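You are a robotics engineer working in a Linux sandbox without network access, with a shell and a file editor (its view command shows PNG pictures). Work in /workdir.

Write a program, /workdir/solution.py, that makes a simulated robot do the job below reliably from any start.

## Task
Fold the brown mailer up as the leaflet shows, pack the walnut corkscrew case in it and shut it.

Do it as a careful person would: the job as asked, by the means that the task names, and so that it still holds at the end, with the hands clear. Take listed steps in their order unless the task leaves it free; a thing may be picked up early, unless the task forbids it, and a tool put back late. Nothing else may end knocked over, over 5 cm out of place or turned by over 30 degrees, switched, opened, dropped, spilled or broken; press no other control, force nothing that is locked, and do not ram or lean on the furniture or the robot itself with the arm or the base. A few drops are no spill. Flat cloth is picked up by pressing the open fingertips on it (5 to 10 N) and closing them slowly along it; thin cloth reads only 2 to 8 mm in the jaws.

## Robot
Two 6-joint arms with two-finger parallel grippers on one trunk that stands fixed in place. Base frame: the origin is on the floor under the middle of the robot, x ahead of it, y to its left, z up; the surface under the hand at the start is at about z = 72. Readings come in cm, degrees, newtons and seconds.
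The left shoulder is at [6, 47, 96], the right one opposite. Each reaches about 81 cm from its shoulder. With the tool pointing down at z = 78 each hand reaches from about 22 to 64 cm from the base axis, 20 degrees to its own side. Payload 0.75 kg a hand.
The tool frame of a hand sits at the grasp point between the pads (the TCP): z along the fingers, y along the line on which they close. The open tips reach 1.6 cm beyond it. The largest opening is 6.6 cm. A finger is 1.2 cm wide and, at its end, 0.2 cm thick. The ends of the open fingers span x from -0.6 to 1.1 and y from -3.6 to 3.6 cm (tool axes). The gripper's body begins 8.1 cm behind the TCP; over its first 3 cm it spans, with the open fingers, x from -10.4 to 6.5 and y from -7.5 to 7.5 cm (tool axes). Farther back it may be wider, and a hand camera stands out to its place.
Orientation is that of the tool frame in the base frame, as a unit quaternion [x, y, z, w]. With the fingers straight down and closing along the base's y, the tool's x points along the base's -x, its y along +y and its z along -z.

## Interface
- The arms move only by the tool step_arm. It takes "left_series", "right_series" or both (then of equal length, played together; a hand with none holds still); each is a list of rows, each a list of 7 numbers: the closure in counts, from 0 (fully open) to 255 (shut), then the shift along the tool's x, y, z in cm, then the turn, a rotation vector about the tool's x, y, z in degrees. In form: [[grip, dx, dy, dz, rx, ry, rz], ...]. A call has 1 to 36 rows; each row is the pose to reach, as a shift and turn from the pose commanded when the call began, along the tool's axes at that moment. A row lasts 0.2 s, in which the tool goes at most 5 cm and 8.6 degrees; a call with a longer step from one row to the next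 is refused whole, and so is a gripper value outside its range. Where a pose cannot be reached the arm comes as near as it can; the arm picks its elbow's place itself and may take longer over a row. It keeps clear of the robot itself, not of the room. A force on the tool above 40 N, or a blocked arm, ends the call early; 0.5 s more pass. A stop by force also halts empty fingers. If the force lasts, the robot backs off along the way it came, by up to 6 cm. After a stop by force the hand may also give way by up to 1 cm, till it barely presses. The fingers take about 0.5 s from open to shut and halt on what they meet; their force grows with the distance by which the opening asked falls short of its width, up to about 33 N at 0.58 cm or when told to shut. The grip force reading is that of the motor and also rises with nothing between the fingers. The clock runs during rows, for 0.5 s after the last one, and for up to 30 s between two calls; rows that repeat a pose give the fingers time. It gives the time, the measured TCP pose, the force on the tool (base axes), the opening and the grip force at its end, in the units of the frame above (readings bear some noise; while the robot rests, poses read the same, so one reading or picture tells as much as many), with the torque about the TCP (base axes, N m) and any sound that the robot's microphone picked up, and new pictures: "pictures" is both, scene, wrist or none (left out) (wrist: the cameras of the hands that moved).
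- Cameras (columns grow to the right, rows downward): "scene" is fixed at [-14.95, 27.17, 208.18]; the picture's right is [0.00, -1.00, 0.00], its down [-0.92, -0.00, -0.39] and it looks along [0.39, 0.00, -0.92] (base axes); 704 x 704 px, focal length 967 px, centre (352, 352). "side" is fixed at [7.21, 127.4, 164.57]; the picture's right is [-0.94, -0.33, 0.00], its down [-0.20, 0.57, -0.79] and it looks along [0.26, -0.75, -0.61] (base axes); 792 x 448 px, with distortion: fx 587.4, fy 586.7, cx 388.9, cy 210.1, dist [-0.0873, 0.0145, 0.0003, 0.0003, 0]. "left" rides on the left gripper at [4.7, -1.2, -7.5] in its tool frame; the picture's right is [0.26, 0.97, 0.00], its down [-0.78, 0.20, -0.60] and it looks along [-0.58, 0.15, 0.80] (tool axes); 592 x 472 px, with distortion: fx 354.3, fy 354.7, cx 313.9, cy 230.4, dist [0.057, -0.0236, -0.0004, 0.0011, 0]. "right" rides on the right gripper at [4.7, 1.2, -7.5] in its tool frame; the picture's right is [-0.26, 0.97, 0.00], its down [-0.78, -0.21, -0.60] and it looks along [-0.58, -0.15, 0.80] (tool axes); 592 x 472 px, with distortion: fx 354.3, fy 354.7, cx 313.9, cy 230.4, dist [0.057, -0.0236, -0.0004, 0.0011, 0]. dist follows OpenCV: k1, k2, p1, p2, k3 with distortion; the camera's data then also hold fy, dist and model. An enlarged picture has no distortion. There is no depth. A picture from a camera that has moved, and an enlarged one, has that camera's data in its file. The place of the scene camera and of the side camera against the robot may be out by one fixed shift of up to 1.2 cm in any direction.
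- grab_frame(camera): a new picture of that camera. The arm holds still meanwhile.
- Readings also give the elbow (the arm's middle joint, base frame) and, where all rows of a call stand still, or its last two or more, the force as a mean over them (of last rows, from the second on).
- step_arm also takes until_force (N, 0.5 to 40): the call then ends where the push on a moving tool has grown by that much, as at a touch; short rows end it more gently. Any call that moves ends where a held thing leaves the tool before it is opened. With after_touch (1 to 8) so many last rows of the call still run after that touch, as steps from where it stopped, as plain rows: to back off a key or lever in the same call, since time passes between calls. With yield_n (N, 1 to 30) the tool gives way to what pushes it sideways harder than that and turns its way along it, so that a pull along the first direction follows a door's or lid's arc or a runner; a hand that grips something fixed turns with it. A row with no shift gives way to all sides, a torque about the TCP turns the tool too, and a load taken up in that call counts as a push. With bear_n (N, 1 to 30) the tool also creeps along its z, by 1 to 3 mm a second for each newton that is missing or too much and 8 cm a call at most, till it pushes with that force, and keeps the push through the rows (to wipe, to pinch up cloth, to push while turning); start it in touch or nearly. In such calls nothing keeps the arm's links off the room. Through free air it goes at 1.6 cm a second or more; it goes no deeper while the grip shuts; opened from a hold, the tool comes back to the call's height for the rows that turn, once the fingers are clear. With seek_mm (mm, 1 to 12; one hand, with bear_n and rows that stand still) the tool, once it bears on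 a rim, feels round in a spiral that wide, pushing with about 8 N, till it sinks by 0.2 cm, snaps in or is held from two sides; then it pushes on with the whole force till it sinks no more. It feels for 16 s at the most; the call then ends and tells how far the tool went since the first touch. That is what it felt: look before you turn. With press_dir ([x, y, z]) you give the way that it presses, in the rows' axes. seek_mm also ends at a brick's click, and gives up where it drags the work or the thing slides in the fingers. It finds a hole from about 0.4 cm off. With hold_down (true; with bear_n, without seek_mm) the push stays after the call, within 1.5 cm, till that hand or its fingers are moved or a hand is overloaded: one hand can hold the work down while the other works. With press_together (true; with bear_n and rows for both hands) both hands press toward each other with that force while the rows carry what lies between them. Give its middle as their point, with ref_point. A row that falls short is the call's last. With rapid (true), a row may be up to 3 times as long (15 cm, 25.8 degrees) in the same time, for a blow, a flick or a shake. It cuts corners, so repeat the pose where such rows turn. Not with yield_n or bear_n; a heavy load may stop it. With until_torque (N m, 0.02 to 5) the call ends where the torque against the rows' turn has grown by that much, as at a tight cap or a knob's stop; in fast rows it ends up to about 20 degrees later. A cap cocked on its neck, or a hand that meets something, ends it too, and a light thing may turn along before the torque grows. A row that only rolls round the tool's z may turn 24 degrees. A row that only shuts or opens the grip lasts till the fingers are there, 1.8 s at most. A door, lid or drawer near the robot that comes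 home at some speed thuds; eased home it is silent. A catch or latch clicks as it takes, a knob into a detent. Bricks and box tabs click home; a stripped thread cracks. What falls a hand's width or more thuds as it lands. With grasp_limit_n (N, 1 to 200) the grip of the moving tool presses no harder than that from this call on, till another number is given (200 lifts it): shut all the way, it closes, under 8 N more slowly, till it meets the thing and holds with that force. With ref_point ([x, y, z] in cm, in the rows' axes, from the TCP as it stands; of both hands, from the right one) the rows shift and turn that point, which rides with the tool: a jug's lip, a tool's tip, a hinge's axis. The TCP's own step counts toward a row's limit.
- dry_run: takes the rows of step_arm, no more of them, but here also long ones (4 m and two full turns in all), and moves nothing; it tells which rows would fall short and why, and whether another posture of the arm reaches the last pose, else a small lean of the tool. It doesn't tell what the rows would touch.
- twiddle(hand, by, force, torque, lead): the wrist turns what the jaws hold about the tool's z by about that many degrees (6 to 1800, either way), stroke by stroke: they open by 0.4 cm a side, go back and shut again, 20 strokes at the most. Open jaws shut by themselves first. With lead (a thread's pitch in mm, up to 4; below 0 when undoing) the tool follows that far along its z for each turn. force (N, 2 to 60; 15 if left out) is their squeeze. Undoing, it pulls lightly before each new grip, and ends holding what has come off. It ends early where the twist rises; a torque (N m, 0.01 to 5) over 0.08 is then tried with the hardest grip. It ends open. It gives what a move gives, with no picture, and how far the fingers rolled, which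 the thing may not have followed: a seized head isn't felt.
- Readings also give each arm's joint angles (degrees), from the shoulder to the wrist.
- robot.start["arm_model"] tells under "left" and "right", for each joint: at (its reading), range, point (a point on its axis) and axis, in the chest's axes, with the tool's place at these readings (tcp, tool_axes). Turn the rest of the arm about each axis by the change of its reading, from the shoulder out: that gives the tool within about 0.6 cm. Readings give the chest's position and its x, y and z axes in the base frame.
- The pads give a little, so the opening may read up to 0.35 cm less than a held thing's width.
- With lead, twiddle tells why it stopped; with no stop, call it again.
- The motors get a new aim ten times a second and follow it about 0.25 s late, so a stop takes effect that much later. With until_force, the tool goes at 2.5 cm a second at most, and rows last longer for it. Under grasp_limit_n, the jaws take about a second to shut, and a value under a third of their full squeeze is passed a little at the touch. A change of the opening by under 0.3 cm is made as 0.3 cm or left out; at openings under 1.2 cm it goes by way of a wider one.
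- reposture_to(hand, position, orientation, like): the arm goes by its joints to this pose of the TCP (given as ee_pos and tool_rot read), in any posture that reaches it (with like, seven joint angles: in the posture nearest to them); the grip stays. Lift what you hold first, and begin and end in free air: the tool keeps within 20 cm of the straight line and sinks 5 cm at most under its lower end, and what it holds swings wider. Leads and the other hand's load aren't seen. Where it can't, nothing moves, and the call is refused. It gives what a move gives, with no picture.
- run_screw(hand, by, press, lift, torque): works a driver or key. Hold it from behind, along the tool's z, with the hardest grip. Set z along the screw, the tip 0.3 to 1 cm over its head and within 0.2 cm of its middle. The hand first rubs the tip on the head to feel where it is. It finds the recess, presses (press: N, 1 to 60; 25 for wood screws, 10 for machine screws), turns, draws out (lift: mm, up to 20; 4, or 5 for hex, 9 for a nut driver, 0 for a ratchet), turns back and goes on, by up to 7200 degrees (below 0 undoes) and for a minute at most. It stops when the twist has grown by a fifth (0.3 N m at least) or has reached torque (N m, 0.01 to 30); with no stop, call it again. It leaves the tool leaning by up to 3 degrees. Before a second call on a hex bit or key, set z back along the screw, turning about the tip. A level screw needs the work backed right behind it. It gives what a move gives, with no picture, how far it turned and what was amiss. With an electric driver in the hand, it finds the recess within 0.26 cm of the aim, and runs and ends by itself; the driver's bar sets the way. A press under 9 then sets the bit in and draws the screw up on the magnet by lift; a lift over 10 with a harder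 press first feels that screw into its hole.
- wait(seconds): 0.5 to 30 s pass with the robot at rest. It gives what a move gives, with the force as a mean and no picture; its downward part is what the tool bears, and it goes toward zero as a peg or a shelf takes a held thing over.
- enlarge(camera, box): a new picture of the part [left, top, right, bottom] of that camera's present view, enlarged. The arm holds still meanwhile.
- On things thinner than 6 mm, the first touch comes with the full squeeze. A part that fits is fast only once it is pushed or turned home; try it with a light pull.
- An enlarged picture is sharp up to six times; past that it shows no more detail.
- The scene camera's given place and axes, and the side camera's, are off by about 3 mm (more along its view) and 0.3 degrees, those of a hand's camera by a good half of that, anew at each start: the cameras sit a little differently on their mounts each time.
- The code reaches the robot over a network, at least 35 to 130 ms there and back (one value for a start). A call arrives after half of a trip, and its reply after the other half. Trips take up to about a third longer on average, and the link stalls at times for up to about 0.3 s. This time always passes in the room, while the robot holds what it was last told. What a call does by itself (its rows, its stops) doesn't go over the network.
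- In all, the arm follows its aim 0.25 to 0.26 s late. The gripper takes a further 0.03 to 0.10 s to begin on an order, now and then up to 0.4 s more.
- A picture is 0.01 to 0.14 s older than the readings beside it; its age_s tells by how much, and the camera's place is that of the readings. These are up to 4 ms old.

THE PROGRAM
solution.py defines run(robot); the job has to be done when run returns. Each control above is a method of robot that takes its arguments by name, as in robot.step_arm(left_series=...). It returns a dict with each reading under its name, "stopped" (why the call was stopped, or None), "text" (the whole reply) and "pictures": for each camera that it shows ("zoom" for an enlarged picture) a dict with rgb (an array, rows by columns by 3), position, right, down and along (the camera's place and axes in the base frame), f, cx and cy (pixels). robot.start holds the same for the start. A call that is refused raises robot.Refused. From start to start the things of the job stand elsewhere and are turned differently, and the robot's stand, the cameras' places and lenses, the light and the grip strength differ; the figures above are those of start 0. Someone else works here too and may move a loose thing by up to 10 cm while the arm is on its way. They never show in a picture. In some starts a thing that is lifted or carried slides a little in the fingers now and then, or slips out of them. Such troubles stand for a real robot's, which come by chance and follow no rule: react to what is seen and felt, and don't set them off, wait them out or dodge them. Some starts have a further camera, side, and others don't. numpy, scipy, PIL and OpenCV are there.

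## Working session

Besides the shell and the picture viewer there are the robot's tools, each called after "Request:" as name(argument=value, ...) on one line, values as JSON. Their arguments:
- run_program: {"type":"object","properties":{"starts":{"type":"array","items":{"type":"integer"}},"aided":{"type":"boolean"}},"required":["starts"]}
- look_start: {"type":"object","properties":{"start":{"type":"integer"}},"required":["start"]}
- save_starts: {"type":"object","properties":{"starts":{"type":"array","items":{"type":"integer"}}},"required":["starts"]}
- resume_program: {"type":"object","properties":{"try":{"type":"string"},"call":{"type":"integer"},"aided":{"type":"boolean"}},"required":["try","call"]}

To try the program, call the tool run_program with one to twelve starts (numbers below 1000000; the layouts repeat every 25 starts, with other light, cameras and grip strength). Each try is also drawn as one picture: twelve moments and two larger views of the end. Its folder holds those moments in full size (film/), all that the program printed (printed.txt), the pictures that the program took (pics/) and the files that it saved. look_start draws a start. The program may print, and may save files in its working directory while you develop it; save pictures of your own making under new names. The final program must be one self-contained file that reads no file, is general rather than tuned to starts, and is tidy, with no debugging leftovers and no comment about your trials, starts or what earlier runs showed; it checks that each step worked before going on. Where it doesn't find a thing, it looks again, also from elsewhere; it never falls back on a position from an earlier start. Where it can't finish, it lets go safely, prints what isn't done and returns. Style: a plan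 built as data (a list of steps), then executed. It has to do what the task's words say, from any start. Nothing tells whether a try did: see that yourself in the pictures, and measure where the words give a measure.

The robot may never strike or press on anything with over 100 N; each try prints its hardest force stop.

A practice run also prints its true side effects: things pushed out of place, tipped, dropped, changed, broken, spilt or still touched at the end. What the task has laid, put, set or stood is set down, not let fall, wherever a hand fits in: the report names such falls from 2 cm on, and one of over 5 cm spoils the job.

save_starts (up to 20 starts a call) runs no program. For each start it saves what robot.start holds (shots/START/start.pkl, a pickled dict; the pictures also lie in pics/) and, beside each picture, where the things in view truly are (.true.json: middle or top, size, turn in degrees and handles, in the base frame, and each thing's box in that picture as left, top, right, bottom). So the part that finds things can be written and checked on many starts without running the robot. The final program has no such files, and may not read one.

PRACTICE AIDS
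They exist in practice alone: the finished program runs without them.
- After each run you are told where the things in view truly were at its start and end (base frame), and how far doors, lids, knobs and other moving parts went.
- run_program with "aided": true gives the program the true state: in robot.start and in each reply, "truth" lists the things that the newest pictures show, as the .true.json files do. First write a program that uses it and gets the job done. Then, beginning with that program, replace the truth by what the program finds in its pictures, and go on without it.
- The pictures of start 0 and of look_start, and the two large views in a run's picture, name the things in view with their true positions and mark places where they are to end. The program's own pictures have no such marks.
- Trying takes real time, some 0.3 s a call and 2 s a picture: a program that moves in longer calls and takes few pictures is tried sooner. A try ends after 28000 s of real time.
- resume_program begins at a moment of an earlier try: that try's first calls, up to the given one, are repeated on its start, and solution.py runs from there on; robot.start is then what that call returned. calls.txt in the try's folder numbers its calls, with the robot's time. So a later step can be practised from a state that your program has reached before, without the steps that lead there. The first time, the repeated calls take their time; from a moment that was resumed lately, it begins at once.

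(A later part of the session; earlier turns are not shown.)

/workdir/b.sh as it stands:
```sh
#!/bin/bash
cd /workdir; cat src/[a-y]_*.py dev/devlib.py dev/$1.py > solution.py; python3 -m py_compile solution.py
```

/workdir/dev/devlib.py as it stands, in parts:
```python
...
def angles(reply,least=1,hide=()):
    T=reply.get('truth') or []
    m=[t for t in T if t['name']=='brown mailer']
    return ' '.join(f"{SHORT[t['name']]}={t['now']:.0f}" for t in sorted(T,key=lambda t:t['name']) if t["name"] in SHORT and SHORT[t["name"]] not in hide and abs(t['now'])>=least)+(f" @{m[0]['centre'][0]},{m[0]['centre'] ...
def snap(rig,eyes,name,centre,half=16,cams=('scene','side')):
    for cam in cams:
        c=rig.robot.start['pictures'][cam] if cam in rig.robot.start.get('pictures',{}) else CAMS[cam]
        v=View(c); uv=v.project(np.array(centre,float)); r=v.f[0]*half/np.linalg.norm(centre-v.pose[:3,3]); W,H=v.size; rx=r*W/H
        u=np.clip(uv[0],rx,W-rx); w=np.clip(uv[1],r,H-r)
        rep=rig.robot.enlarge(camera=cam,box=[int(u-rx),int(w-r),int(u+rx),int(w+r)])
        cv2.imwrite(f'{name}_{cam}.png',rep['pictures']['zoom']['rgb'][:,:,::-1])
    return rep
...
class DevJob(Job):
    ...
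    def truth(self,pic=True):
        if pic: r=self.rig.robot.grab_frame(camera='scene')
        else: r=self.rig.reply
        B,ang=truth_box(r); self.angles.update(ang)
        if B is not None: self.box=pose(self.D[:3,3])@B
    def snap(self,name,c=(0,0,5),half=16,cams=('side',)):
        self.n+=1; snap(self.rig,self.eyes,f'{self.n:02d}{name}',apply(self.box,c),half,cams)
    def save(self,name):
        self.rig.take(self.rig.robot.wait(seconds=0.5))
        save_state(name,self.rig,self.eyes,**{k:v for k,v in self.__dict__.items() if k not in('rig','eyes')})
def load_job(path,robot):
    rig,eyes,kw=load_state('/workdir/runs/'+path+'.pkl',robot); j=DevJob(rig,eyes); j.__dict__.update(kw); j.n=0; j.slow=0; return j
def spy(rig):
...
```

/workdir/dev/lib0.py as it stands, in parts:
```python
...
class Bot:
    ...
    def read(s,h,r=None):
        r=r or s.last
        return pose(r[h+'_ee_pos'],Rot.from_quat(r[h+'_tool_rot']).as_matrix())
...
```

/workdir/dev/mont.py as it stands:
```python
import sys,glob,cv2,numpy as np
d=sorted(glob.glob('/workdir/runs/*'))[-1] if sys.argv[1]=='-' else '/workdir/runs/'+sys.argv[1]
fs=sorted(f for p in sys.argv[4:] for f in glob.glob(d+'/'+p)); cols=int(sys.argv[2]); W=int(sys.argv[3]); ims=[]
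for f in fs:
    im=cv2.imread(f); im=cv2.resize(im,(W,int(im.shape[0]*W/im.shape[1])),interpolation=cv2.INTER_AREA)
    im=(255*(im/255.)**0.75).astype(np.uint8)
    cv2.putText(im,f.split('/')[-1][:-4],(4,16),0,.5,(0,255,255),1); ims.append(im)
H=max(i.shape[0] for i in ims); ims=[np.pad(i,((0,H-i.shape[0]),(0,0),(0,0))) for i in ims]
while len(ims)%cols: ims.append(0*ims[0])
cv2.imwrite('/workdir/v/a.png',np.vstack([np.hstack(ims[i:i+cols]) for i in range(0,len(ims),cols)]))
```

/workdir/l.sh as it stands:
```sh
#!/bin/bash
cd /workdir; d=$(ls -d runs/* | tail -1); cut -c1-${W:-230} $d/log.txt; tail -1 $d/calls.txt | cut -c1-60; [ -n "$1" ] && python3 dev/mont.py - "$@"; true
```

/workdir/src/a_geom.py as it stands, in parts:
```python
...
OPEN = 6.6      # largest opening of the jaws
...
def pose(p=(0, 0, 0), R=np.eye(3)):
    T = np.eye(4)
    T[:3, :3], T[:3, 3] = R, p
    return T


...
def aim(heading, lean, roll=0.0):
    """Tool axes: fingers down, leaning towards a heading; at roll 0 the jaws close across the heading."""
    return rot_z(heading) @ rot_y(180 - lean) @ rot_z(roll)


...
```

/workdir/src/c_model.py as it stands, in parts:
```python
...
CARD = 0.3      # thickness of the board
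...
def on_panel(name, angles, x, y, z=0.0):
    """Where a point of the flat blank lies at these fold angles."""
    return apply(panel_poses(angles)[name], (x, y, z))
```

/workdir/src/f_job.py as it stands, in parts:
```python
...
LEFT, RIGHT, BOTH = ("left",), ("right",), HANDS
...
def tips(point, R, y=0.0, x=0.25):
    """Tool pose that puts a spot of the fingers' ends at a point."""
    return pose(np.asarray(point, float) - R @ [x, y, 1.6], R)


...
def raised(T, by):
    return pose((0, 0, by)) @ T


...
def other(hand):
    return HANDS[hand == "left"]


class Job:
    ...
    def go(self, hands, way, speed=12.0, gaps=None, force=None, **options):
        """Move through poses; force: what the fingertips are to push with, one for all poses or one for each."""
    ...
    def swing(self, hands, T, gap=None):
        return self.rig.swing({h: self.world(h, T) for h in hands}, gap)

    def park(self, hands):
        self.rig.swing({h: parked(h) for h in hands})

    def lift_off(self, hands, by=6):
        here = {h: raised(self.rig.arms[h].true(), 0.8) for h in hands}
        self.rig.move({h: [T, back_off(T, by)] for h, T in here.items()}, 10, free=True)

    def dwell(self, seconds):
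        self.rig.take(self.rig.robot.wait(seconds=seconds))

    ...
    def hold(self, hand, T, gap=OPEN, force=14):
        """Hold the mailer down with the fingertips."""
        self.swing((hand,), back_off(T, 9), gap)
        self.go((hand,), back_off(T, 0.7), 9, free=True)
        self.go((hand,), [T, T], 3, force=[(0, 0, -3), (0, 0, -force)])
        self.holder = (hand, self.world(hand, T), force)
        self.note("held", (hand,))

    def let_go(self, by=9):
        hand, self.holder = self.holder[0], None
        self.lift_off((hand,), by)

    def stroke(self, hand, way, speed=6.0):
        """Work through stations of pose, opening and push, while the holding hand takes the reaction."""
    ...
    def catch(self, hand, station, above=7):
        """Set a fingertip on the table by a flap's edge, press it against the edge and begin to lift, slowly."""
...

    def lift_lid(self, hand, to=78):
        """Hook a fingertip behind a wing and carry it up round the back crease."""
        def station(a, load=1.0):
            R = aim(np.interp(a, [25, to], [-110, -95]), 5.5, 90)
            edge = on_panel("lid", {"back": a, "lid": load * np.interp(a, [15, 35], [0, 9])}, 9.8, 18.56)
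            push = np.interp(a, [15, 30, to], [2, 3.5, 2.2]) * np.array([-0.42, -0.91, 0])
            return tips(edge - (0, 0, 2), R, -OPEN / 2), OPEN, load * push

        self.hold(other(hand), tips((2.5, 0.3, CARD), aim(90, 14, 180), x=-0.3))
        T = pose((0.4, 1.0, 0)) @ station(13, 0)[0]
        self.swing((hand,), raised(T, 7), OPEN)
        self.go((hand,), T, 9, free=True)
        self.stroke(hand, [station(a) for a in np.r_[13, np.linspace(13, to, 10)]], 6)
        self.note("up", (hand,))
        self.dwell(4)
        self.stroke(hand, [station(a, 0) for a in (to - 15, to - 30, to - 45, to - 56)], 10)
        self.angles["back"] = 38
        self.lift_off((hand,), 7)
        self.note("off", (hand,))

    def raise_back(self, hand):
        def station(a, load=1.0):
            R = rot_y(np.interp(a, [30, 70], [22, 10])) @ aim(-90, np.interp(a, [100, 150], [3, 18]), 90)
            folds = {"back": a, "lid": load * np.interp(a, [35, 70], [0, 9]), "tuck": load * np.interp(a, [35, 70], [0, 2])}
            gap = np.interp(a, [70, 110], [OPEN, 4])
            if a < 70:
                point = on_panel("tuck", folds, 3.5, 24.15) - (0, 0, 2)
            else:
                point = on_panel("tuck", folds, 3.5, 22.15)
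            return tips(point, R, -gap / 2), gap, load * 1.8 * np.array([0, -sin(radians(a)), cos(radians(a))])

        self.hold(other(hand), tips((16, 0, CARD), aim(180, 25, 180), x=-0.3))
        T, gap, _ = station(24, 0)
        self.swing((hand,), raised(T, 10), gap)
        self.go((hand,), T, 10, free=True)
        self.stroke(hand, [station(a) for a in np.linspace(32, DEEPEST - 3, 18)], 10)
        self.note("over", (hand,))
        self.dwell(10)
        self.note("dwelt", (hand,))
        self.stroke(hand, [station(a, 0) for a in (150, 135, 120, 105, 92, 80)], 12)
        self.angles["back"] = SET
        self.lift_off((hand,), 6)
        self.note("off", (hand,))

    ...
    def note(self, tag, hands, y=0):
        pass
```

```bash
cd /workdir; cat dev/devlib.py dev/e18.py dev/fake.py
```

```text
import pickle, time, os
np.set_printoptions(precision=2, suppress=True, linewidth=200)
LOG=[]
def say(*a):
    LOG.append(' '.join(str(x) for x in a))
    open('log.txt','a').write(LOG[-1]+'\n')
SHORT={'brown mailer '+k:v for k,v in {'front wall':'F','back wall':'B','lid':'lid','tuck flap':'tuck','left front ear':'lfe','right front ear':'rfe','left back ear':'lbe','right back ear':'rbe','left outer wall':'lo','left wall top':'lt','left inner wall':'li','right outer wall':'ro','right wall top':'rt','right inner wall':'ri','left lid wing':'lw','right lid wing':'rw'}.items()}
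def angles(reply,least=1,hide=()):
    T=reply.get('truth') or []
    m=[t for t in T if t['name']=='brown mailer']
    return ' '.join(f"{SHORT[t['name']]}={t['now']:.0f}" for t in sorted(T,key=lambda t:t['name']) if t["name"] in SHORT and SHORT[t["name"]] not in hide and abs(t['now'])>=least)+(f" @{m[0]['centre'][0]},{m[0]['centre'][1]} {m[0]['yaw']:.0f} t{m[0].get('tilt')}" if m else '')
def snap(rig,eyes,name,centre,half=16,cams=('scene','side')):
    for cam in cams:
        c=rig.robot.start['pictures'][cam] if cam in rig.robot.start.get('pictures',{}) else CAMS[cam]
        v=View(c); uv=v.project(np.array(centre,float)); r=v.f[0]*half/np.linalg.norm(centre-v.pose[:3,3]); W,H=v.size; rx=r*W/H
        u=np.clip(uv[0],rx,W-rx); w=np.clip(uv[1],r,H-r)
        rep=rig.robot.enlarge(camera=cam,box=[int(u-rx),int(w-r),int(u+rx),int(w+r)])
        cv2.imwrite(f'{name}_{cam}.png',rep['pictures']['zoom']['rgb'][:,:,::-1])
    return rep
CAMS={}
def save_state(name,rig,eyes,**kw):
    st=dict(arms=rig.arms,camera=eyes.camera,cams={k:dict(v) for k,v in (rig.robot.start['pictures'] if not CAMS else CAMS).items()},kw=kw)
    st['arms']={h:dict(a.__dict__) for h,a in rig.arms.items()}
    pickle.dump(st,open(name+'.pkl','wb'))
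    say('saved',name,'t',rig.reply['time'])
def load_state(path,robot):
    st=pickle.load(open(path,'rb')); CAMS.update(st['cams'])
    rig=Rig.__new__(Rig); rig.robot=robot; rig.reply=robot.start; rig.arms={}
    for h,d in st['arms'].items():
        a=Arm.__new__(Arm); a.lag=np.array([0.15, 0.75, 0.3, 0.35, 0.3, 0.3]); a.sag=np.array([0, 0.25, -0.1, 0, 0.1, 0]); a.__dict__.update(d); rig.arms[h]=a
        if 'opening' not in d: a.opening=6.6*(1-d['grip']/255)
        if path<'/workdir/runs/019': a.lag=np.array([0.11, 0.65, 0.43, 0.16, 0.23, 0.16]); a.sag=np.array([0, 0.03, -0.04, 0, 0.08, 0])
    eyes=Eyes.__new__(Eyes); eyes.rig=rig; eyes.robot=robot; eyes.scene=View(CAMS['scene']); eyes.camera=st['camera']; eyes.sights={h:[] for h in HANDS}
    return rig,eyes,st['kw']
TIP=np.array([0.25,0,1.6])
def tip(p,R,off=TIP): return pose(np.asarray(p,float)-R@off,R)
def wsnap(rig,h,name,off,half=70):
    """enlarged wrist picture round a tool point"""
    sg=-SIDE[h]
    right=np.array([.26*sg,.97,0]); down=np.array([-.78,.2*sg,-.6]); along=np.array([-.58,.15*sg,.8]); d=np.array(off)-[4.7,-1.2*sg,-7.5]
    u=354*(d@right)/(d@along)+314; v=354*(d@down)/(d@along)+230
    u=np.clip(u,half*1.25,592-half*1.25); v=np.clip(v,half,472-half)
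    r=rig.robot.enlarge(camera=h,box=[int(u-half*1.25),int(v-half),int(u+half*1.25),int(v+half)])
    cv2.imwrite(f'{name}_w.png',r['pictures']['zoom']['rgb'][:,:,::-1]); return r
NAMES={'front wall':'front','back wall':'back','lid':'lid','tuck flap':'tuck'}
for h in HANDS:
    for a,b in (('front ear','front ear'),('back ear','back ear'),('outer wall','outer'),('wall top','top'),('inner wall','inner'),('lid wing','wing')): NAMES[f'{h} {a}']=f'{h} {b}'
def truth_box(reply):
    T={t['name']:t for t in reply.get('truth') or []}
    P=[];Q=[]
    ang={NAMES[k[13:]]:t['now'] for k,t in T.items() if k[13:] in NAMES}
    if 'brown mailer' not in T: return None,ang
    m=T['brown mailer']; return flat(*m['centre'][:2],m['yaw']),ang
class DevJob(Job):
    D=np.eye(4); n=0; hide=()
    def note(self,tag,hands=('right',),y=0):
        out=[]; f=lambda v:'('+' '.join(f'{x:.1f}' for x in v)+')'
        for hand in hands:
            a=self.rig.arms[hand]; T=inv(self.box)@a.true(); G=inv(self.box)@(self.world(hand,self.aimed) if hasattr(self,'aimed') and tag!='off' else a.true_at(a.goal))
            if tag!='off': out.append(f"{hand[0].upper()} miss{f(apply(T,TIP)-apply(G,TIP))} g{a.gap:.1f} F{np.linalg.norm(a.force):.0f}")
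        H=getattr(self,'holder',None)
        if H and H[0] not in hands:
            a=self.rig.arms[H[0]]; out.append(f"H{f(self.box[:3,:3].T@(apply(a.true(),TIP)-apply(H[1],TIP)))} F{np.linalg.norm(a.force):.0f}")
        say(f"{self.rig.reply['time']:.0f}s",tag,*out,angles(self.rig.reply,2,self.hide),(self.rig.reply['stopped'] or '')[:90],self.rig.reply.get('sound') or '')
    def truth(self,pic=True):
        if pic: r=self.rig.robot.grab_frame(camera='scene')
        else: r=self.rig.reply
        B,ang=truth_box(r); self.angles.update(ang)
        if B is not None: self.box=pose(self.D[:3,3])@B
    def snap(self,name,c=(0,0,5),half=16,cams=('side',)):
        self.n+=1; snap(self.rig,self.eyes,f'{self.n:02d}{name}',apply(self.box,c),half,cams)
    def save(self,name):
        self.rig.take(self.rig.robot.wait(seconds=0.5))
        save_state(name,self.rig,self.eyes,**{k:v for k,v in self.__dict__.items() if k not in('rig','eyes')})
def load_job(path,robot):
    rig,eyes,kw=load_state('/workdir/runs/'+path+'.pkl',robot); j=DevJob(rig,eyes); j.__dict__.update(kw); j.n=0; j.slow=0; return j
def spy(rig):
    play=rig.play; data=[]
    def f(paths,*a,**k):
        ok=play(paths,*a,**k)
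        odd=[l for l in rig.reply['text'].split('\n') if l.strip() and not l.startswith(('time:','left_','right_','chest ','left joints','right joints','truth','stops so far'))]
        if odd: say('   TXT',' | '.join(odd)[:400])
        for h in paths:
            arm=rig.arms[h]; data.append((h,arm.q.copy(),arm.lead(arm.goal),arm.force.copy(),np.array(rig.reply[h+'_torque']),arm.shoulder,ok))
        pickle.dump(data,open('spy.pkl','wb')); return ok
    rig.play=f


def run(robot):
    j=load_job('037_start2/s3',robot); rig=j.rig; spy(rig); j.truth(); j.angles['front']=88
    rng=np.random.default_rng(1); j.hide=('F','lfe','rfe')
    j.park(RIGHT)
    def trial(hand,kind,F):
        E=pose(rng.uniform(-1,1,3)*[.25,.25,.15])
        def station(a,load=1):
            if kind=='lid':
                edge = on_panel("lid", {"back": a, "lid": 0.8 * a}, 9.6, 18.63)
                return E@tips(edge, aim(-110, 5.5, 90), -OPEN / 2), OPEN, load*F*np.array([-0.45, -0.89, 0])
            point = on_panel("right inner", side_folds(a*.7, 1.5*a), 18.97, -2)
            return E@tips(point, aim(180, 5.5, -90), OPEN / 2), OPEN, load*F*np.array([-1., 0, 0])
        j.catch(hand,station(0),4)
        j.stroke(hand,[station(a) for a in (1.5,2.5,4,6,8,10)],2.5)
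        j.note(f'{hand[0]} {kind} F{F} {np.round(E[:3,3],2)}',(hand,))
        j.stroke(hand,[station(10,-.5)],5); j.lift_off((hand,),2); j.truth(False)
        if kind=='lid':
            pass
    for hand in ('left','right'):
        j.swing((hand,),pose((14,14,12),aim(-110,0,90)),OPEN)
        j.hold(other(hand), tips((2.5, 0.3, CARD), aim(90, 14, 180), x=-0.3))
        for F in (6,6,4,4,2.5): trial(hand,'lid',F)
        j.swing((hand,),pose((20,8,14),aim(180,0,90)),OPEN); j.swing((hand,),pose((22,0,14),aim(180,0,-90)),OPEN)
        for F in (7,5,3.5): trial(hand,'side',F)
        j.park((hand,)); j.let_go(); j.truth()
"""offline kinematic run of solution.py from a saved state; hh/low/plat: commanded poses; HH/card/fing: intended poses"""
import sys,pickle,numpy as np,os
sys.path.insert(0,'/workdir'); os.chdir('/tmp')
import solution as S
from solution import *
from scipy.spatial import cKDTree
def cloud():
    P=[]
    def box(x0,x1,y0,y1,z0,z1,d=0.8):
        g=np.stack(np.meshgrid(*[np.linspace(a,b,max(2,int((b-a)/d)+1)) for a,b in((x0,x1),(y0,y1),(z0,z1))]),-1).reshape(-1,3); P.append(g)
    box(-3,3.5,-7.5,7.5,-11,-8.1); box(-4,4,-4,4,-20,-11,1.6); box(-11.5,-3,-2.8,2.8,-14,-8.5,1.2); box(3,6.5,-3,3,-10,-6.5)
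    return np.vstack(P)
BODY=cloud()
def fingers(gap,start=0):
    return np.array([(.25+sx*min(.55+.26*d,2.5),sy*(gap/2+t*min(.2+.36*d,2.8)),1.6-d) for d in np.arange(start,9.7,.4) for sx in(-1,0,1) for sy in(-1,1) for t in(0,1)])
GRID={}
for n,(_,_,_,o) in PANELS.items():
    o=np.array(o,np.float32); g=np.stack(np.meshgrid(np.arange(o[:,0].min(),o[:,0].max(),.4),np.arange(o[:,1].min(),o[:,1].max(),.4)),-1).reshape(-1,2)
    g=[p for p in g if cv2.pointPolygonTest(o,tuple(map(float,p)),False)>=0]+[a+(b-a)*s for a,b in zip(o,np.roll(o,-1,0)) for s in np.linspace(0,1,25)]
    GRID[n]=np.c_[np.array(g),np.full(len(g),.15)]
class Fake:
    start={}; Refused=Exception
    def __getattr__(s,n): return lambda **k: dict(time=0,text='',stopped=None,pictures={},truth=[])
W0=dict(hh=99,low=99,plat=99,q5=99,dq=0,HH=99,card=99,fing=99,Hcard=99); W=dict(W0); WHO={}
def least(k,v,who=None):
    if v<W[k]: W[k]=v; WHO[k]=who
def play(rig,paths,gaps=None,free=False,**o):
    n=max(len(p) for p in paths.values()); gaps=gaps if isinstance(gaps,dict) else dict.fromkeys(paths,gaps)
    for i in range(n):
        for h,p in paths.items():
            a=rig.arms[h]; q=p[min(i,len(p)-1)]; W['dq']=max(W['dq'],np.abs(q-a.goal).max()); a.goal=a.q=q; a.read=a.forward(q)
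            if gaps.get(h) is not None: a.gap=a.opening=float(np.clip(np.broadcast_to(gaps[h],n)[i],0,6.6))
            b=apply(a.true(),BODY); least('low',b[:,2].min()-72); least('q5',abs(q[4]))
            least('plat',np.hypot(np.maximum(b[:,0]-15,0),np.maximum(b[:,2]-88,0)).min())
            if free and J and not (J[0].holder and J[0].holder[0]==h):
                card(J[0],a.true(),a.gap,J[0].angles,'card','fing',None,1.2)
            elif J and not INS and len(paths)==1: card(J[0],a.true(),a.gap,J[0].angles,'card','fing',None,2.5)
        C=[apply(a.true(),np.vstack([BODY,fingers(a.gap)])) for a in rig.arms.values()]
        least('hh',cKDTree(C[0]).query(C[1])[0].min(),'free' if free else None)
    rig.reply=dict(time=0,text='',stopped=None); return True
def card(j,T,gap,folds,kb,kf,skip,start):
    PP=panel_poses(folds); M=inv(j.box)@T; tb=cKDTree(apply(M,BODY)); tf=cKDTree(apply(M,fingers(gap,start)))
    for n,g in GRID.items():
        P=apply(PP[n],g)
        if P[:,2].max()<.6: continue
        least(kb,tb.query(P)[0].min(),n)
        if n!=skip: least(kf,tf.query(P)[0].min(),n)
INS=[]; J=[]; LAST=[None,{}]; FOLDS={}; KEEP=[]
_on=S.on_panel; _tips=S.tips; _stroke=S.Job.stroke; _init=S.Job.__init__
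def on_panel_(n,a,*r,**k): LAST[:]=n,dict(a); return _on(n,a,*r,**k)
def tips_(*a,**k): T=_tips(*a,**k); FOLDS[id(T)]=tuple(LAST); KEEP.append(T); return T
def mir(n,h): return n if h=='right' or n is None else n.replace('right','@').replace('left','right').replace('@','left')
def stroke(j,hand,way,*a,**k):
    j.slow=0
    for T,gap,_ in way:
        if id(T) not in FOLDS: continue
        n,f=FOLDS[id(T)]; folds={**j.angles,**{mir(k,hand):v for k,v in f.items()}}; A=j.world(hand,T)
        card(j,A,gap,folds,'card','fing',mir(n,hand),0)
        if j.holder:
            g=j.rig.arms[j.holder[0]].gap; card(j,j.holder[1],g,folds,'Hcard','Hcard',None,1.2)
            least('HH',cKDTree(apply(A,np.vstack([BODY,fingers(gap)]))).query(apply(j.holder[1],np.vstack([BODY,fingers(g)])))[0].min())
    INS.append(1); _stroke(j,hand,way,*a,**k); INS.clear()
def init(j,*a): _init(j,*a); J[:]=[j]
S.on_panel=on_panel_; S.tips=tips_; S.Job.stroke=stroke; S.Job.__init__=init
S.Rig.play=play; S.Rig.take=lambda s,r:r
def note(self,tag,hands=('right',),*a,**k):
    if W==W0: return
    print(f'{tag:7s}',*[h[0]+str(np.round(self.rig.arms[h].goal).astype(int)).replace('  ',' ') for h in hands],*[f"{k}={v:.1f}"+(f"({WHO[k]})" if WHO.get(k) and v<2.5 else '') for k,v in W.items() if v!=W0[k] and (v<6 or k=='q5' and v<25) != (k=='dq') and (k!='dq' or v>12)]); W.update(W0); WHO.clear()
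S.DevJob.note=note; S.DevJob.snap=S.DevJob.save=S.DevJob.truth=lambda *a,**k:None; S.spy=lambda r:None; S.say=lambda *a:None; S.wsnap=lambda *a,**k:None
try: S.run(Fake())
except Failed as e: print('FAILED',e); import traceback; traceback.print_exc(limit=-4)
```

```bash
cd /workdir; sed -i 's/        for F in (6,6,4,4,2.5): trial(hand,.lid.,F)/        for F in (6,6,4,4,2.5)*(hand=="left"): trial(hand,"lid",F)/' dev/e18.py; ./b.sh e18; python3 dev/fake.py
```

```text
held    r[ 63  56  67 -11  53 -113] low=5.9 plat=4.8 card=2.1(front) fing=1.2(front)
l lid F6 [ 0.01  0.23 -0.11] l[ 39 57 53  6 76 -39] hh=3.6 low=5.9 plat=5.3
l lid F6 [ 0.22 -0.09 -0.02] l[ 39 56 55  6 75 -39] hh=3.6 low=5.9 plat=4.8
l lid F4 [ 0.16 -0.05  0.01] l[ 38 56 55  5 75 -39] hh=4.8 low=5.9 plat=4.8
l lid F4 [-0.24  0.13  0.01] l[ 38 57 52  5 76 -39] hh=4.7 low=5.9 plat=4.9
l lid F2.5 [-0.09  0.14 -0.06] l[ 37 57 53  4 75 -39] hh=5.8 low=5.9 plat=4.9
l side F7 [-0.02 -0.18 -0.03] l[ 47  26 117  6  33 -143] hh=2.3 low=5.9 plat=4.1 fing=1.8(left front ear)
l side F5 [-0.15 -0.12  0.08] l[ 47  26 117  6  34 -143] hh=2.9 low=5.7 plat=4.4 fing=1.9(left front ear)
l side F3.5 [-0.11 -0.01  0.14] l[ 46  26 117  6  35 -143] hh=3.4 low=5.7 plat=4.7 fing=2.0(left front ear)
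held    l[ 59  46  88 -19  46 -111] hh=4.6 low=5.8 plat=4.5 card=2.5 fing=1.4(front)
r side F7 [0.23 0.11 0.01] r[ 51  34 100  10  39 -139] hh=2.4 plat=4.3 fing=3.0
r side F5 [-0.11 -0.17  0.14] r[ 51  34 100  9  40 -138] hh=2.8 low=6.0 plat=4.4 fing=2.7
r side F3.5 [ 0.01 -0.19  0.04] r[ 51  34 100  9  40 -138] hh=3.5 plat=4.6 fing=2.7
```

Request:
resume_program(try="037_start2", call=73, aided=true)

```text
start 2: the program crashed; ended at 231 s after 49 calls; force stops 1, the hardest at 49 N; side effects: mailer back is still touched; picture: runs/039_start2/film.png
truly, at the start (base frame, cm): brown mailer middle [29.2, 1.5, 72.1], turned -78.0 degrees; walnut corkscrew case middle [58.2, -10.7, 73.4], turned 57.0 degrees; brown mailer inside top [29.6, 1.6, 72.3], turned -78.0 degrees; brown mailer right inner wall middle [32.7, -14.8, 72.1], turned to 0.0 degrees (shut 90.0, open 0.0); brown mailer right wall top middle [32.1, -12.2, 72.1], turned to 0.0 degrees (shut 90.0, open 0.0); brown mailer left lid wing middle [42.0, 13.9, 72.1], turned to 0.0 degrees (shut 90.0, open 0.0); brown mailer left back ear middle [34.2, 13.5, 72.1], turned to 0.0 degrees (shut 90.0, open 0.0); brown mailer right outer wall middle [31.6, -9.5, 72.1], turned to -0.0 degrees (shut 90.0, open 0.0); brown mailer right back ear middle [38.7, -7.4, 72.1], turned to 0.0 degrees (shut 90.0, open 0.0); brown mailer lid middle [43.8, 4.6, 72.1], turned to -0.0 degrees (shut 90.0, open 0.0); brown mailer back wall middle [36.6, 3.1, 72.1], turned to -0.0 degrees (shut 90.0, open 0.0); brown mailer tuck flap middle [50.7, 6.1, 72.1], turned to 0.0 degrees (shut 90.0, open 0.0); brown mailer left outer wall middle [26.9, 12.5, 72.1], turned to -0.0 degrees (shut 90.0, open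 0.0); brown mailer right front ear middle [24.2, -10.5, 72.1], turned to -0.0 degrees (shut 90.0, open 0.0); brown mailer right lid wing middle [45.9, -4.5, 72.1], turned to 0.0 degrees (shut 90.0, open 0.0); brown mailer left wall top middle [26.3, 15.2, 72.1], turned to -0.0 degrees (shut 90.0, open 0.0)
truly, at the end (base frame, cm): brown mailer middle [30.6, 0.4, 72.2], turned -83.0 degrees; walnut corkscrew case middle [58.2, -10.7, 73.4], turned 57.0 degrees; brown mailer inside top [31.0, 0.5, 72.3], turned -83.0 degrees; brown mailer back wall middle [38.2, 1.3, 72.1], turned to 0.1 degrees (shut 90.0, open 0.0); brown mailer left inner wall middle [28.6, 16.9, 72.2], turned to -0.0 degrees (shut 90.0, open 0.0); brown mailer left wall top middle [28.9, 14.3, 72.2], turned to 0.4 degrees (shut 90.0, open 0.0); brown mailer left outer wall middle [29.3, 11.6, 72.2], turned to 0.3 degrees (shut 90.0, open 0.0); brown mailer left front ear middle [23.5, 10.2, 74.4], turned to -15.9 degrees (shut 90.0, open 0.0); brown mailer right back ear middle [39.3, -9.3, 72.2], turned to 0.5 degrees (shut 90.0, open 0.0); brown mailer front wall middle [25.4, -0.2, 74.5], turned to 87.4 degrees (shut 90.0, open 0.0); brown mailer lid middle [45.5, 2.2, 72.2], turned to 0.6 degrees (shut 90.0, open 0.0); brown mailer right outer wall middle [32.0, -10.8, 72.2], turned to 0.3 degrees (shut 90.0, open 0.0); brown mailer left back ear middle [36.7, 11.9, 72.2], turned to 0.6 degrees (shut 90.0, open 0.0); brown mailer right lid wing middle [46.8, -7.1, 72.2], turned to 0.4 degrees (shut 90.0, open 0.0); brown mailer right wall top middle [32.4, -13.5, 72.2], turned to 0.4 degrees (shut 90.0, open 0.0); brown mailer right front ear middle [26.1, -10.9, 74.4], turned to -15.9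 degrees (shut 90.0, open 0.0)
truly, parts that move: brown mailer right inner wall turns from 90 (shut) to 0 (open) degrees: 0 at the start, 0 to 0 on the way, 0 at the end; brown mailer right wall top turns from 90 (shut) to 0 (open) degrees: 0 at the start, 0 to 0.4 on the way, 0.4 at the end; brown mailer left lid wing turns from 90 (shut) to 0 (open) degrees: 0 at the start, 0 to 5 on the way, 0.8 at the end; brown mailer left back ear turns from 90 (shut) to 0 (open) degrees: 0 at the start, 0 to 0.6 on the way, 0.6 at the end; brown mailer right outer wall turns from 90 (shut) to 0 (open) degrees: -0 at the start, -0 to 0.3 on the way, 0.3 at the end; brown mailer right back ear turns from 90 (shut) to 0 (open) degrees: 0 at the start, 0 to 0.5 on the way, 0.5 at the end; brown mailer lid turns from 90 (shut) to 0 (open) degrees: -0 at the start, -0.3 to 7.5 on the way, 0.6 at the end; brown mailer back wall turns from 90 (shut) to 0 (open) degrees: -0 at the start, -0 to 9.2 on the way, 0.1 at the end
Traceback (most recent call last):
  File "solution.py", line 994, in run
    for F in (7,5,3.5): trial(hand,'side',F)
                        ~~~~~^^^^^^^^^^^^^^^
  File "solution.py", line 986, in trial
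    j.stroke(hand,[station(10,-.5)],5); j.lift_off((hand,),2); j.truth(False)
    ~~~~~~~~^^^^^^^^^^^^^^^^^^^^^^^^^^
  File "solution.py", line 695, in stroke
    raise Failed(self.rig.reply["stopped"])
<run_path>.Failed: stopped in row 3 (right hand): the force on the tool passed its limit at 49 N (the readings are from after the stop); the commanded pose is now the measured one
```

```bash
cd /workdir; ./l.sh
```

```text
150s held R miss(-0.1 -0.1 -0.1) g6.6 F20  @34.9,4.2 -86 t0  
159s l lid F6 [ 0.01  0.23 -0.11] L miss(0.2 -0.4 -0.1) g6.6 F26 H(-0.1 0.2 -0.1) F12 B=9 lw=4 lid=7 @34.6,4.0 -85 t0  
171s l lid F6 [ 0.22 -0.09 -0.02] L miss(2.2 -2.7 -0.1) g6.6 F23 H(0.4 1.1 0.0) F3  @32.0,0.9 -84 t0  
183s l lid F4 [ 0.16 -0.05  0.01] L miss(-0.3 -0.1 -0.2) g6.6 F25 H(0.3 0.5 -0.1) F9 B=9 lw=3 lid=7 @31.4,0.8 -83 t0  
194s l lid F4 [-0.24  0.13  0.01] L miss(-0.2 -0.3 -0.3) g6.6 F23 H(0.3 0.4 -0.1) F9 B=9 lw=5 lid=7 @31.0,0.6 -83 t0  
206s l lid F2.5 [-0.09  0.14 -0.06] L miss(0.1 -0.1 -0.0) g6.6 F23 H(0.3 0.1 -0.1) F15 B=9 lw=5 lid=8 @30.7,0.4 -83 t0  
   TXT left hand out of reach, approached as far as the arm can: row 1 (row 1: the arm would meet the robot's body; short by 0.4 cm and 0.0 degrees)
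222s l side F7 [-0.02 -0.18 -0.03] L miss(-1.4 -0.3 -0.8) g6.6 F9 H(0.4 -0.0 -0.1) F15  @30.6,0.3 -83 t0  
   TXT left hand out of reach, approached as far as the arm can: row 1 (row 1: the arm would meet the robot's body; short by 0.5 cm and 0.0 degrees)
229s l side F5 [-0.15 -0.12  0.08] L miss(-3.0 -0.4 -1.2) g6.6 F8 H(1.5 0.0 -0.0) F30  @30.6,0.3 -83 t0  
   TXT stopped in row 3 (right hand): the force on the tool passed its limit at 49 N (the readings are from after the stop); the commanded pose is now the measured one
230s stop L miss(-4.2 -0.2 -1.4) g6.6 F1 H(2.2 0.1 0.2) F3  @30.6,0.4 -83 t0 stopped in row 3 (right hand): the force on the tool passed its limit at 49 N (the reading 
122 230.5 s step_arm
```

```bash
cd /workdir; python3 - <<'E'
import re
s=open('src/f_job.py').read()
a=s.index('    def lift_lid('); b=s.index('    def raise_back(')
s=s[:a]+'''    def lift_lid(self, hand, to=76):
        """Catch the rear edge of a wing and carry it up round the back crease."""
        start = self.angles["back"]
        grip = np.clip(13.5 * sin(radians(start)) - 0.6, 0, 2)

        def station(a, load=1.0):
            R = aim(np.interp(a, [25, to], [-110, -95]), 5.5, 90)
            edge = on_panel("lid", {"back": a, "lid": min(0.8 * (a - start), 9) * max(load, 0)}, 9.6, 18.63)
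            push = np.interp(a, [30, to], [3.8, 2.2]) * np.array([-0.45, -0.89, 0])
            return tips(edge - (0, 0, max(grip, np.interp(a, [45, to], [0, 1.5]))), R, -OPEN / 2), OPEN, load * push

        self.hold(other(hand), tips((2.5, 0.3, CARD), aim(90, 14, 180), x=-0.3))
        if grip < 0.5:
            self.catch(hand, station(start))
        else:
            T = pose((0.4, 1.0, 0)) @ station(start)[0]
            self.swing((hand,), raised(T, 7), OPEN)
            self.go((hand,), T, 9, free=True)
        self.stroke(hand, [station(start + a) for a in (0, 0, 1.5, 2.5, 4, 6, 8, 10)][2 * (grip < 0.5):], 2.5)
        self.note("caught", (hand,))
        self.stroke(hand, [station(a) for a in np.linspace(start + 13, to, 10)], 3.5)
        self.note("up", (hand,))
        self.dwell(3)
        self.stroke(hand, [station(a, 0) for a in (to - 15, to - 30, to - 45, to - 54)], 10)
        self.angles["back"] = 38
        self.lift_off((hand,), 7)
        self.note("off", (hand,))

'''+s[b:]
open('src/f_job.py','w').write(s)
E
cat > dev/e19.py <<'E'


def run(robot):
    j=load_job('037_start2/s3',robot); rig=j.rig; spy(rig); j.truth(); j.angles['front']=88
    j.park(RIGHT)
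    j.slow=5
    j.lift_lid('left')
    j.let_go(); j.truth()
    j.raise_back('left')
    j.let_go(); j.park(BOTH); j.truth(); j.note('end'); j.snap('end'); j.save('s5')
E
cat dev/e12.py dev/e14.py; ./b.sh e19; python3 dev/fake.py
```

```text
def run(robot):
    j=load_job('023_start2/s2',robot); rig=j.rig; spy(rig); j.truth()
    j.start_front('left'); j.truth()
    j.raise_front('left'); j.swing(LEFT,pose((12,14,12),aim(-110,0,90))); j.let_go(); j.truth(); j.save('s3')
    j.lift_lid('left'); j.let_go(); j.truth(); j.save('s4')
    j.raise_back('left'); j.swing(LEFT,pose((20,0,24),aim(180,20,0))); j.let_go(); j.truth(); j.save('s5')
    for hand in ('left','right'):
        j.swing((hand,),pose((20,-1,18),aim(180,30,0)),OPEN)
        j.hold(other(hand), tips((2.7, -0.8, CARD), aim(90, 14, 180), x=-0.3))
        for wall in ('back','front'):
            j.fold_ear(hand,wall)
        j.swing((hand,),pose((22,-1,18),aim(180,30,0)),OPEN)
        j.let_go(12); j.truth()
    j.save('s6')


def run(robot):
    j=load_job('030_start2/s5',robot); rig=j.rig; spy(rig); j.truth()
    for hand in ('left','right'):
        j.swing((hand,),pose((20,-1,18),aim(180,30,0)),OPEN)
        j.hold(other(hand), tips((2.7, -0.8, CARD), aim(90, 10, 180), x=-0.3))
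        for wall in ('back','front'):
            j.slow=4 if hand=='left' else 0
            j.fold_ear(hand,wall)
            j.snap(hand[0]+wall[0],half=14)
        j.swing((hand,),pose((22,-1,18),aim(180,30,0)),OPEN)
        j.let_go(12); j.truth()
    j.save('s6')
held    r[ 63  56  67 -11  53 -113] low=5.9 plat=4.8 card=2.1(front) fing=1.2(front)
caught  l[ 38 57 54  5 75 -39] hh=4.9 low=5.9 plat=5.3 fing=0.1(left wing) Hcard=2.7
up      l[ 45 32 83  4 71 -46] hh=3.4 low=5.9 plat=5.8 HH=3.0 card=2.9 fing=0.1(left wing) Hcard=1.8(lid)
off     l[ 36 50 48  3 87 -38] hh=3.8 low=5.9 plat=5.3 HH=4.4 card=3.8 fing=0.1(left wing) Hcard=2.7
held    r[ 40 38 109 48 27 85] low=3.8 plat=4.4 card=2.9 fing=1.5(front)
over    l[ 58 30 100 24 56 -53] low=3.8 plat=3.9 card=2.4(tuck) fing=0.1(lid) Hcard=1.6(right wing)
off     l[ 45 29 66  7 82 -50] low=3.8 plat=5.8 card=5.9 fing=2.0(lid) Hcard=1.6(right wing)
end     r[ 32 -18 112  2 85  1] low=4.6 card=4.0 fing=3.3
```

Request:
resume_program(try="037_start2", call=73, aided=true)

```text
start 2: the program ran to its end; ended at 223 s after 37 calls; force stops 0; side effects: none; picture: runs/040_start2/film.png
truly, at the start (base frame, cm): brown mailer middle [29.2, 1.5, 72.1], turned -78.0 degrees; walnut corkscrew case middle [58.2, -10.7, 73.4], turned 57.0 degrees; brown mailer inside top [29.6, 1.6, 72.3], turned -78.0 degrees; brown mailer right inner wall middle [32.7, -14.8, 72.1], turned to 0.0 degrees (shut 90.0, open 0.0); brown mailer right wall top middle [32.1, -12.2, 72.1], turned to 0.0 degrees (shut 90.0, open 0.0); brown mailer left lid wing middle [42.0, 13.9, 72.1], turned to 0.0 degrees (shut 90.0, open 0.0); brown mailer left back ear middle [34.2, 13.5, 72.1], turned to 0.0 degrees (shut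 90.0, open 0.0); brown mailer right outer wall middle [31.6, -9.5, 72.1], turned to -0.0 degrees (shut 90.0, open 0.0); brown mailer right back ear middle [38.7, -7.4, 72.1], turned to 0.0 degrees (shut 90.0, open 0.0); brown mailer lid middle [43.8, 4.6, 72.1], turned to -0.0 degrees (shut 90.0, open 0.0); brown mailer back wall middle [36.6, 3.1, 72.1], turned to -0.0 degrees (shut 90.0, open 0.0); brown mailer tuck flap middle [50.7, 6.1, 72.1], turned to 0.0 degrees (shut 90.0, open 0.0); brown mailer left outer wall middle [26.9, 12.5, 72.1], turned to -0.0 degrees (shut 90.0, open 0.0); brown mailer right front ear middle [24.2, -10.5, 72.1], turned to -0.0 degrees (shut 90.0, open 0.0); brown mailer right lid wing middle [45.9, -4.5, 72.1], turned to 0.0 degrees (shut 90.0, open 0.0); brown mailer left wall top middle [26.3, 15.2, 72.1], turned to -0.0 degrees (shut 90.0, open 0.0)
truly, at the end (base frame, cm): brown mailer middle [34.5, 3.9, 72.2], turned -86.0 degrees; walnut corkscrew case middle [58.2, -10.7, 73.4], turned 57.0 degrees; brown mailer inside top [34.9, 3.9, 72.3], turned -86.0 degrees; brown mailer left inner wall middle [33.2, 20.4, 72.2], turned to -0.0 degrees (shut 90.0, open 0.0); brown mailer left front ear middle [27.8, 14.0, 74.4], turned to -15.9 degrees (shut 90.0, open 0.0); brown mailer left wall top middle [33.4, 17.8, 72.2], turned to 0.4 degrees (shut 90.0, open 0.0); grooved oak batten middle [43.0, 59.0, 81.1], turned -90.0 degrees; brown mailer left outer wall middle [33.6, 15.1, 72.2], turned to 0.1 degrees (shut 90.0, open 0.0); brown mailer right inner wall middle [35.8, -12.7, 72.2], turned to 0.1 degrees (shut 90.0, open 0.0); brown mailer left back ear middle [41.0, 15.1, 72.2], turned to 0.4 degrees (shut 90.0, open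 0.0); brown mailer right front ear middle [29.5, -7.2, 74.4], turned to -15.9 degrees (shut 90.0, open 0.0); brown mailer right wall top middle [35.6, -10.1, 72.2], turned to -0.2 degrees (shut 90.0, open 0.0); grooved oak batten middle [50.0, 59.0, 81.1], turned -90.0 degrees; oval beech biscuit middle [29.3, 61.6, 73.7], turned -90.0 degrees; oval beech biscuit middle [24.9, 61.6, 73.7], turned -90.0 degrees; brown mailer right outer wall middle [35.4, -7.4, 72.2], turned to 0.0 degrees (shut 90.0, open 0.0)
truly, parts that move: brown mailer right inner wall turns from 90 (shut) to 0 (open) degrees: 0 at the start, 0 to 0.2 on the way, 0.1 at the end; brown mailer right wall top turns from 90 (shut) to 0 (open) degrees: 0 at the start, -0.2 to 0.4 on the way, -0.2 at the end; brown mailer left lid wing turns from 90 (shut) to 0 (open) degrees: 0 at the start, 0 to 4.6 on the way, 0.7 at the end; brown mailer left back ear turns from 90 (shut) to 0 (open) degrees: 0 at the start, 0 to 0.4 on the way, 0.4 at the end; brown mailer right outer wall turns from 90 (shut) to 0 (open) degrees: -0 at the start, -0.1 to 0.4 on the way, 0 at the end; brown mailer right back ear turns from 90 (shut) to 0 (open) degrees: 0 at the start, 0 to 0.4 on the way, 0.4 at the end; brown mailer lid turns from 90 (shut) to 0 (open) degrees: -0 at the start, -0 to 6.9 on the way, 0.6 at the end; brown mailer back wall turns from 90 (shut) to 0 (open) degrees: -0 at the start, -0 to 8.8 on the way, 0 at the end
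```

```bash
cd /workdir; ./l.sh
```

```text
149s held R miss(-0.1 -0.2 -0.1) g6.5 F17 F=88 lfe=-16 rfe=-16 @34.8,4.0 -86 t0  
155s k0 L miss(-0.1 -0.2 0.0) g6.6 F17 H(-0.1 -0.2 -0.1) F14 F=88 lfe=-16 rfe=-16 @34.7,4.0 -86 t0  
156s k5 L miss(-0.1 -0.1 -0.0) g6.6 F8 H(-0.1 -0.2 -0.1) F14 F=88 lfe=-16 rfe=-16 @34.7,4.0 -86 t0  
158s k0 L miss(-0.2 -0.2 -0.3) g6.6 F26 H(-0.1 -0.2 -0.1) F13 B=7 F=88 lfe=-16 lw=4 lid=5 rfe=-16 @34.7,4.0 -86 t0  
160s k5 L miss(-0.1 -0.2 -0.2) g6.6 F27 H(-0.1 -0.2 -0.1) F13 B=9 F=88 lfe=-16 lw=5 lid=7 rfe=-16 @34.7,4.0 -86 t0  
160s caught L miss(-0.1 -0.2 -0.2) g6.6 F27 H(-0.1 -0.2 -0.1) F13 B=9 F=88 lfe=-16 lw=5 lid=7 rfe=-16 @34.7,4.0 -86 t0  
163s k0 L miss(1.2 -1.4 -0.2) g6.6 F22 H(-0.1 -0.2 -0.1) F17 F=88 lfe=-16 rfe=-16 @34.7,4.0 -86 t0  
166s k5 L miss(0.6 -0.7 -0.1) g6.6 F18 H(-0.1 -0.2 -0.1) F12 F=88 lfe=-16 rfe=-16 @34.7,4.0 -86 t0  
166s up L miss(0.6 -0.7 -0.1) g6.6 F18 H(-0.1 -0.2 -0.1) F12 F=88 lfe=-16 rfe=-16 @34.7,4.0 -86 t0  
174s off H(-0.0 -0.2 -0.1) F17 F=88 lfe=-16 rfe=-16 @34.6,4.0 -86 t0  
189s held R miss(0.3 -0.0 -0.2) g6.6 F18 F=88 rfe=-16 @34.6,3.9 -86 t0  
195s k0 L miss(0.4 -0.7 -0.1) g6.6 F20 H(0.3 0.0 -0.2) F17 F=88 rfe=-16 @34.6,3.9 -86 t0  
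197s k5 L miss(0.2 -0.8 -0.1) g5.0 F17 H(0.3 0.0 -0.2) F18 F=88 lfe=-16 rfe=-16 @34.6,3.9 -86 t0  
198s k10 L miss(-0.1 -0.4 -0.3) g4.2 F5 H(0.3 -0.0 -0.2) F16 F=88 lfe=-16 rfe=-16 @34.6,3.9 -86 t0  
200s k15 L miss(-0.3 -0.1 -0.2) g4.2 F4 H(0.3 -0.0 -0.2) F14 F=88 lfe=-16 rfe=-16 @34.6,3.9 -86 t0  
200s over L miss(-0.3 -0.1 -0.2) g4.2 F4 H(0.3 -0.0 -0.2) F14 F=88 lfe=-16 rfe=-16 @34.6,3.9 -86 t0  
210s dwelt L miss(-0.4 -0.2 -0.5) g4.2 F3 H(0.3 -0.0 -0.2) F14 F=88 lfe=-16 rfe=-16 @34.6,3.9 -86 t0  
213s k0 L miss(-0.2 -0.1 -0.3) g5.2 F14 H(0.3 -0.0 -0.2) F14 F=88 lfe=-16 rfe=-16 @34.6,3.9 -86 t0  
214s k5 L miss(-0.3 0.0 -0.2) g5.9 F15 H(0.3 -0.0 -0.2) F14 F=88 lfe=-16 rfe=-16 @34.6,3.9 -86 t0  
215s off H(0.3 -0.0 -0.2) F14 F=88 lfe=-16 rfe=-16 @34.6,3.9 -86 t0  
222s end R miss(32.6 -14.0 13.2) g6.6 F5 lfe=-16 rfe=-16 @34.5,3.9 -86 t0  
saved s5 t 223.3
110 223.3 s wait
```

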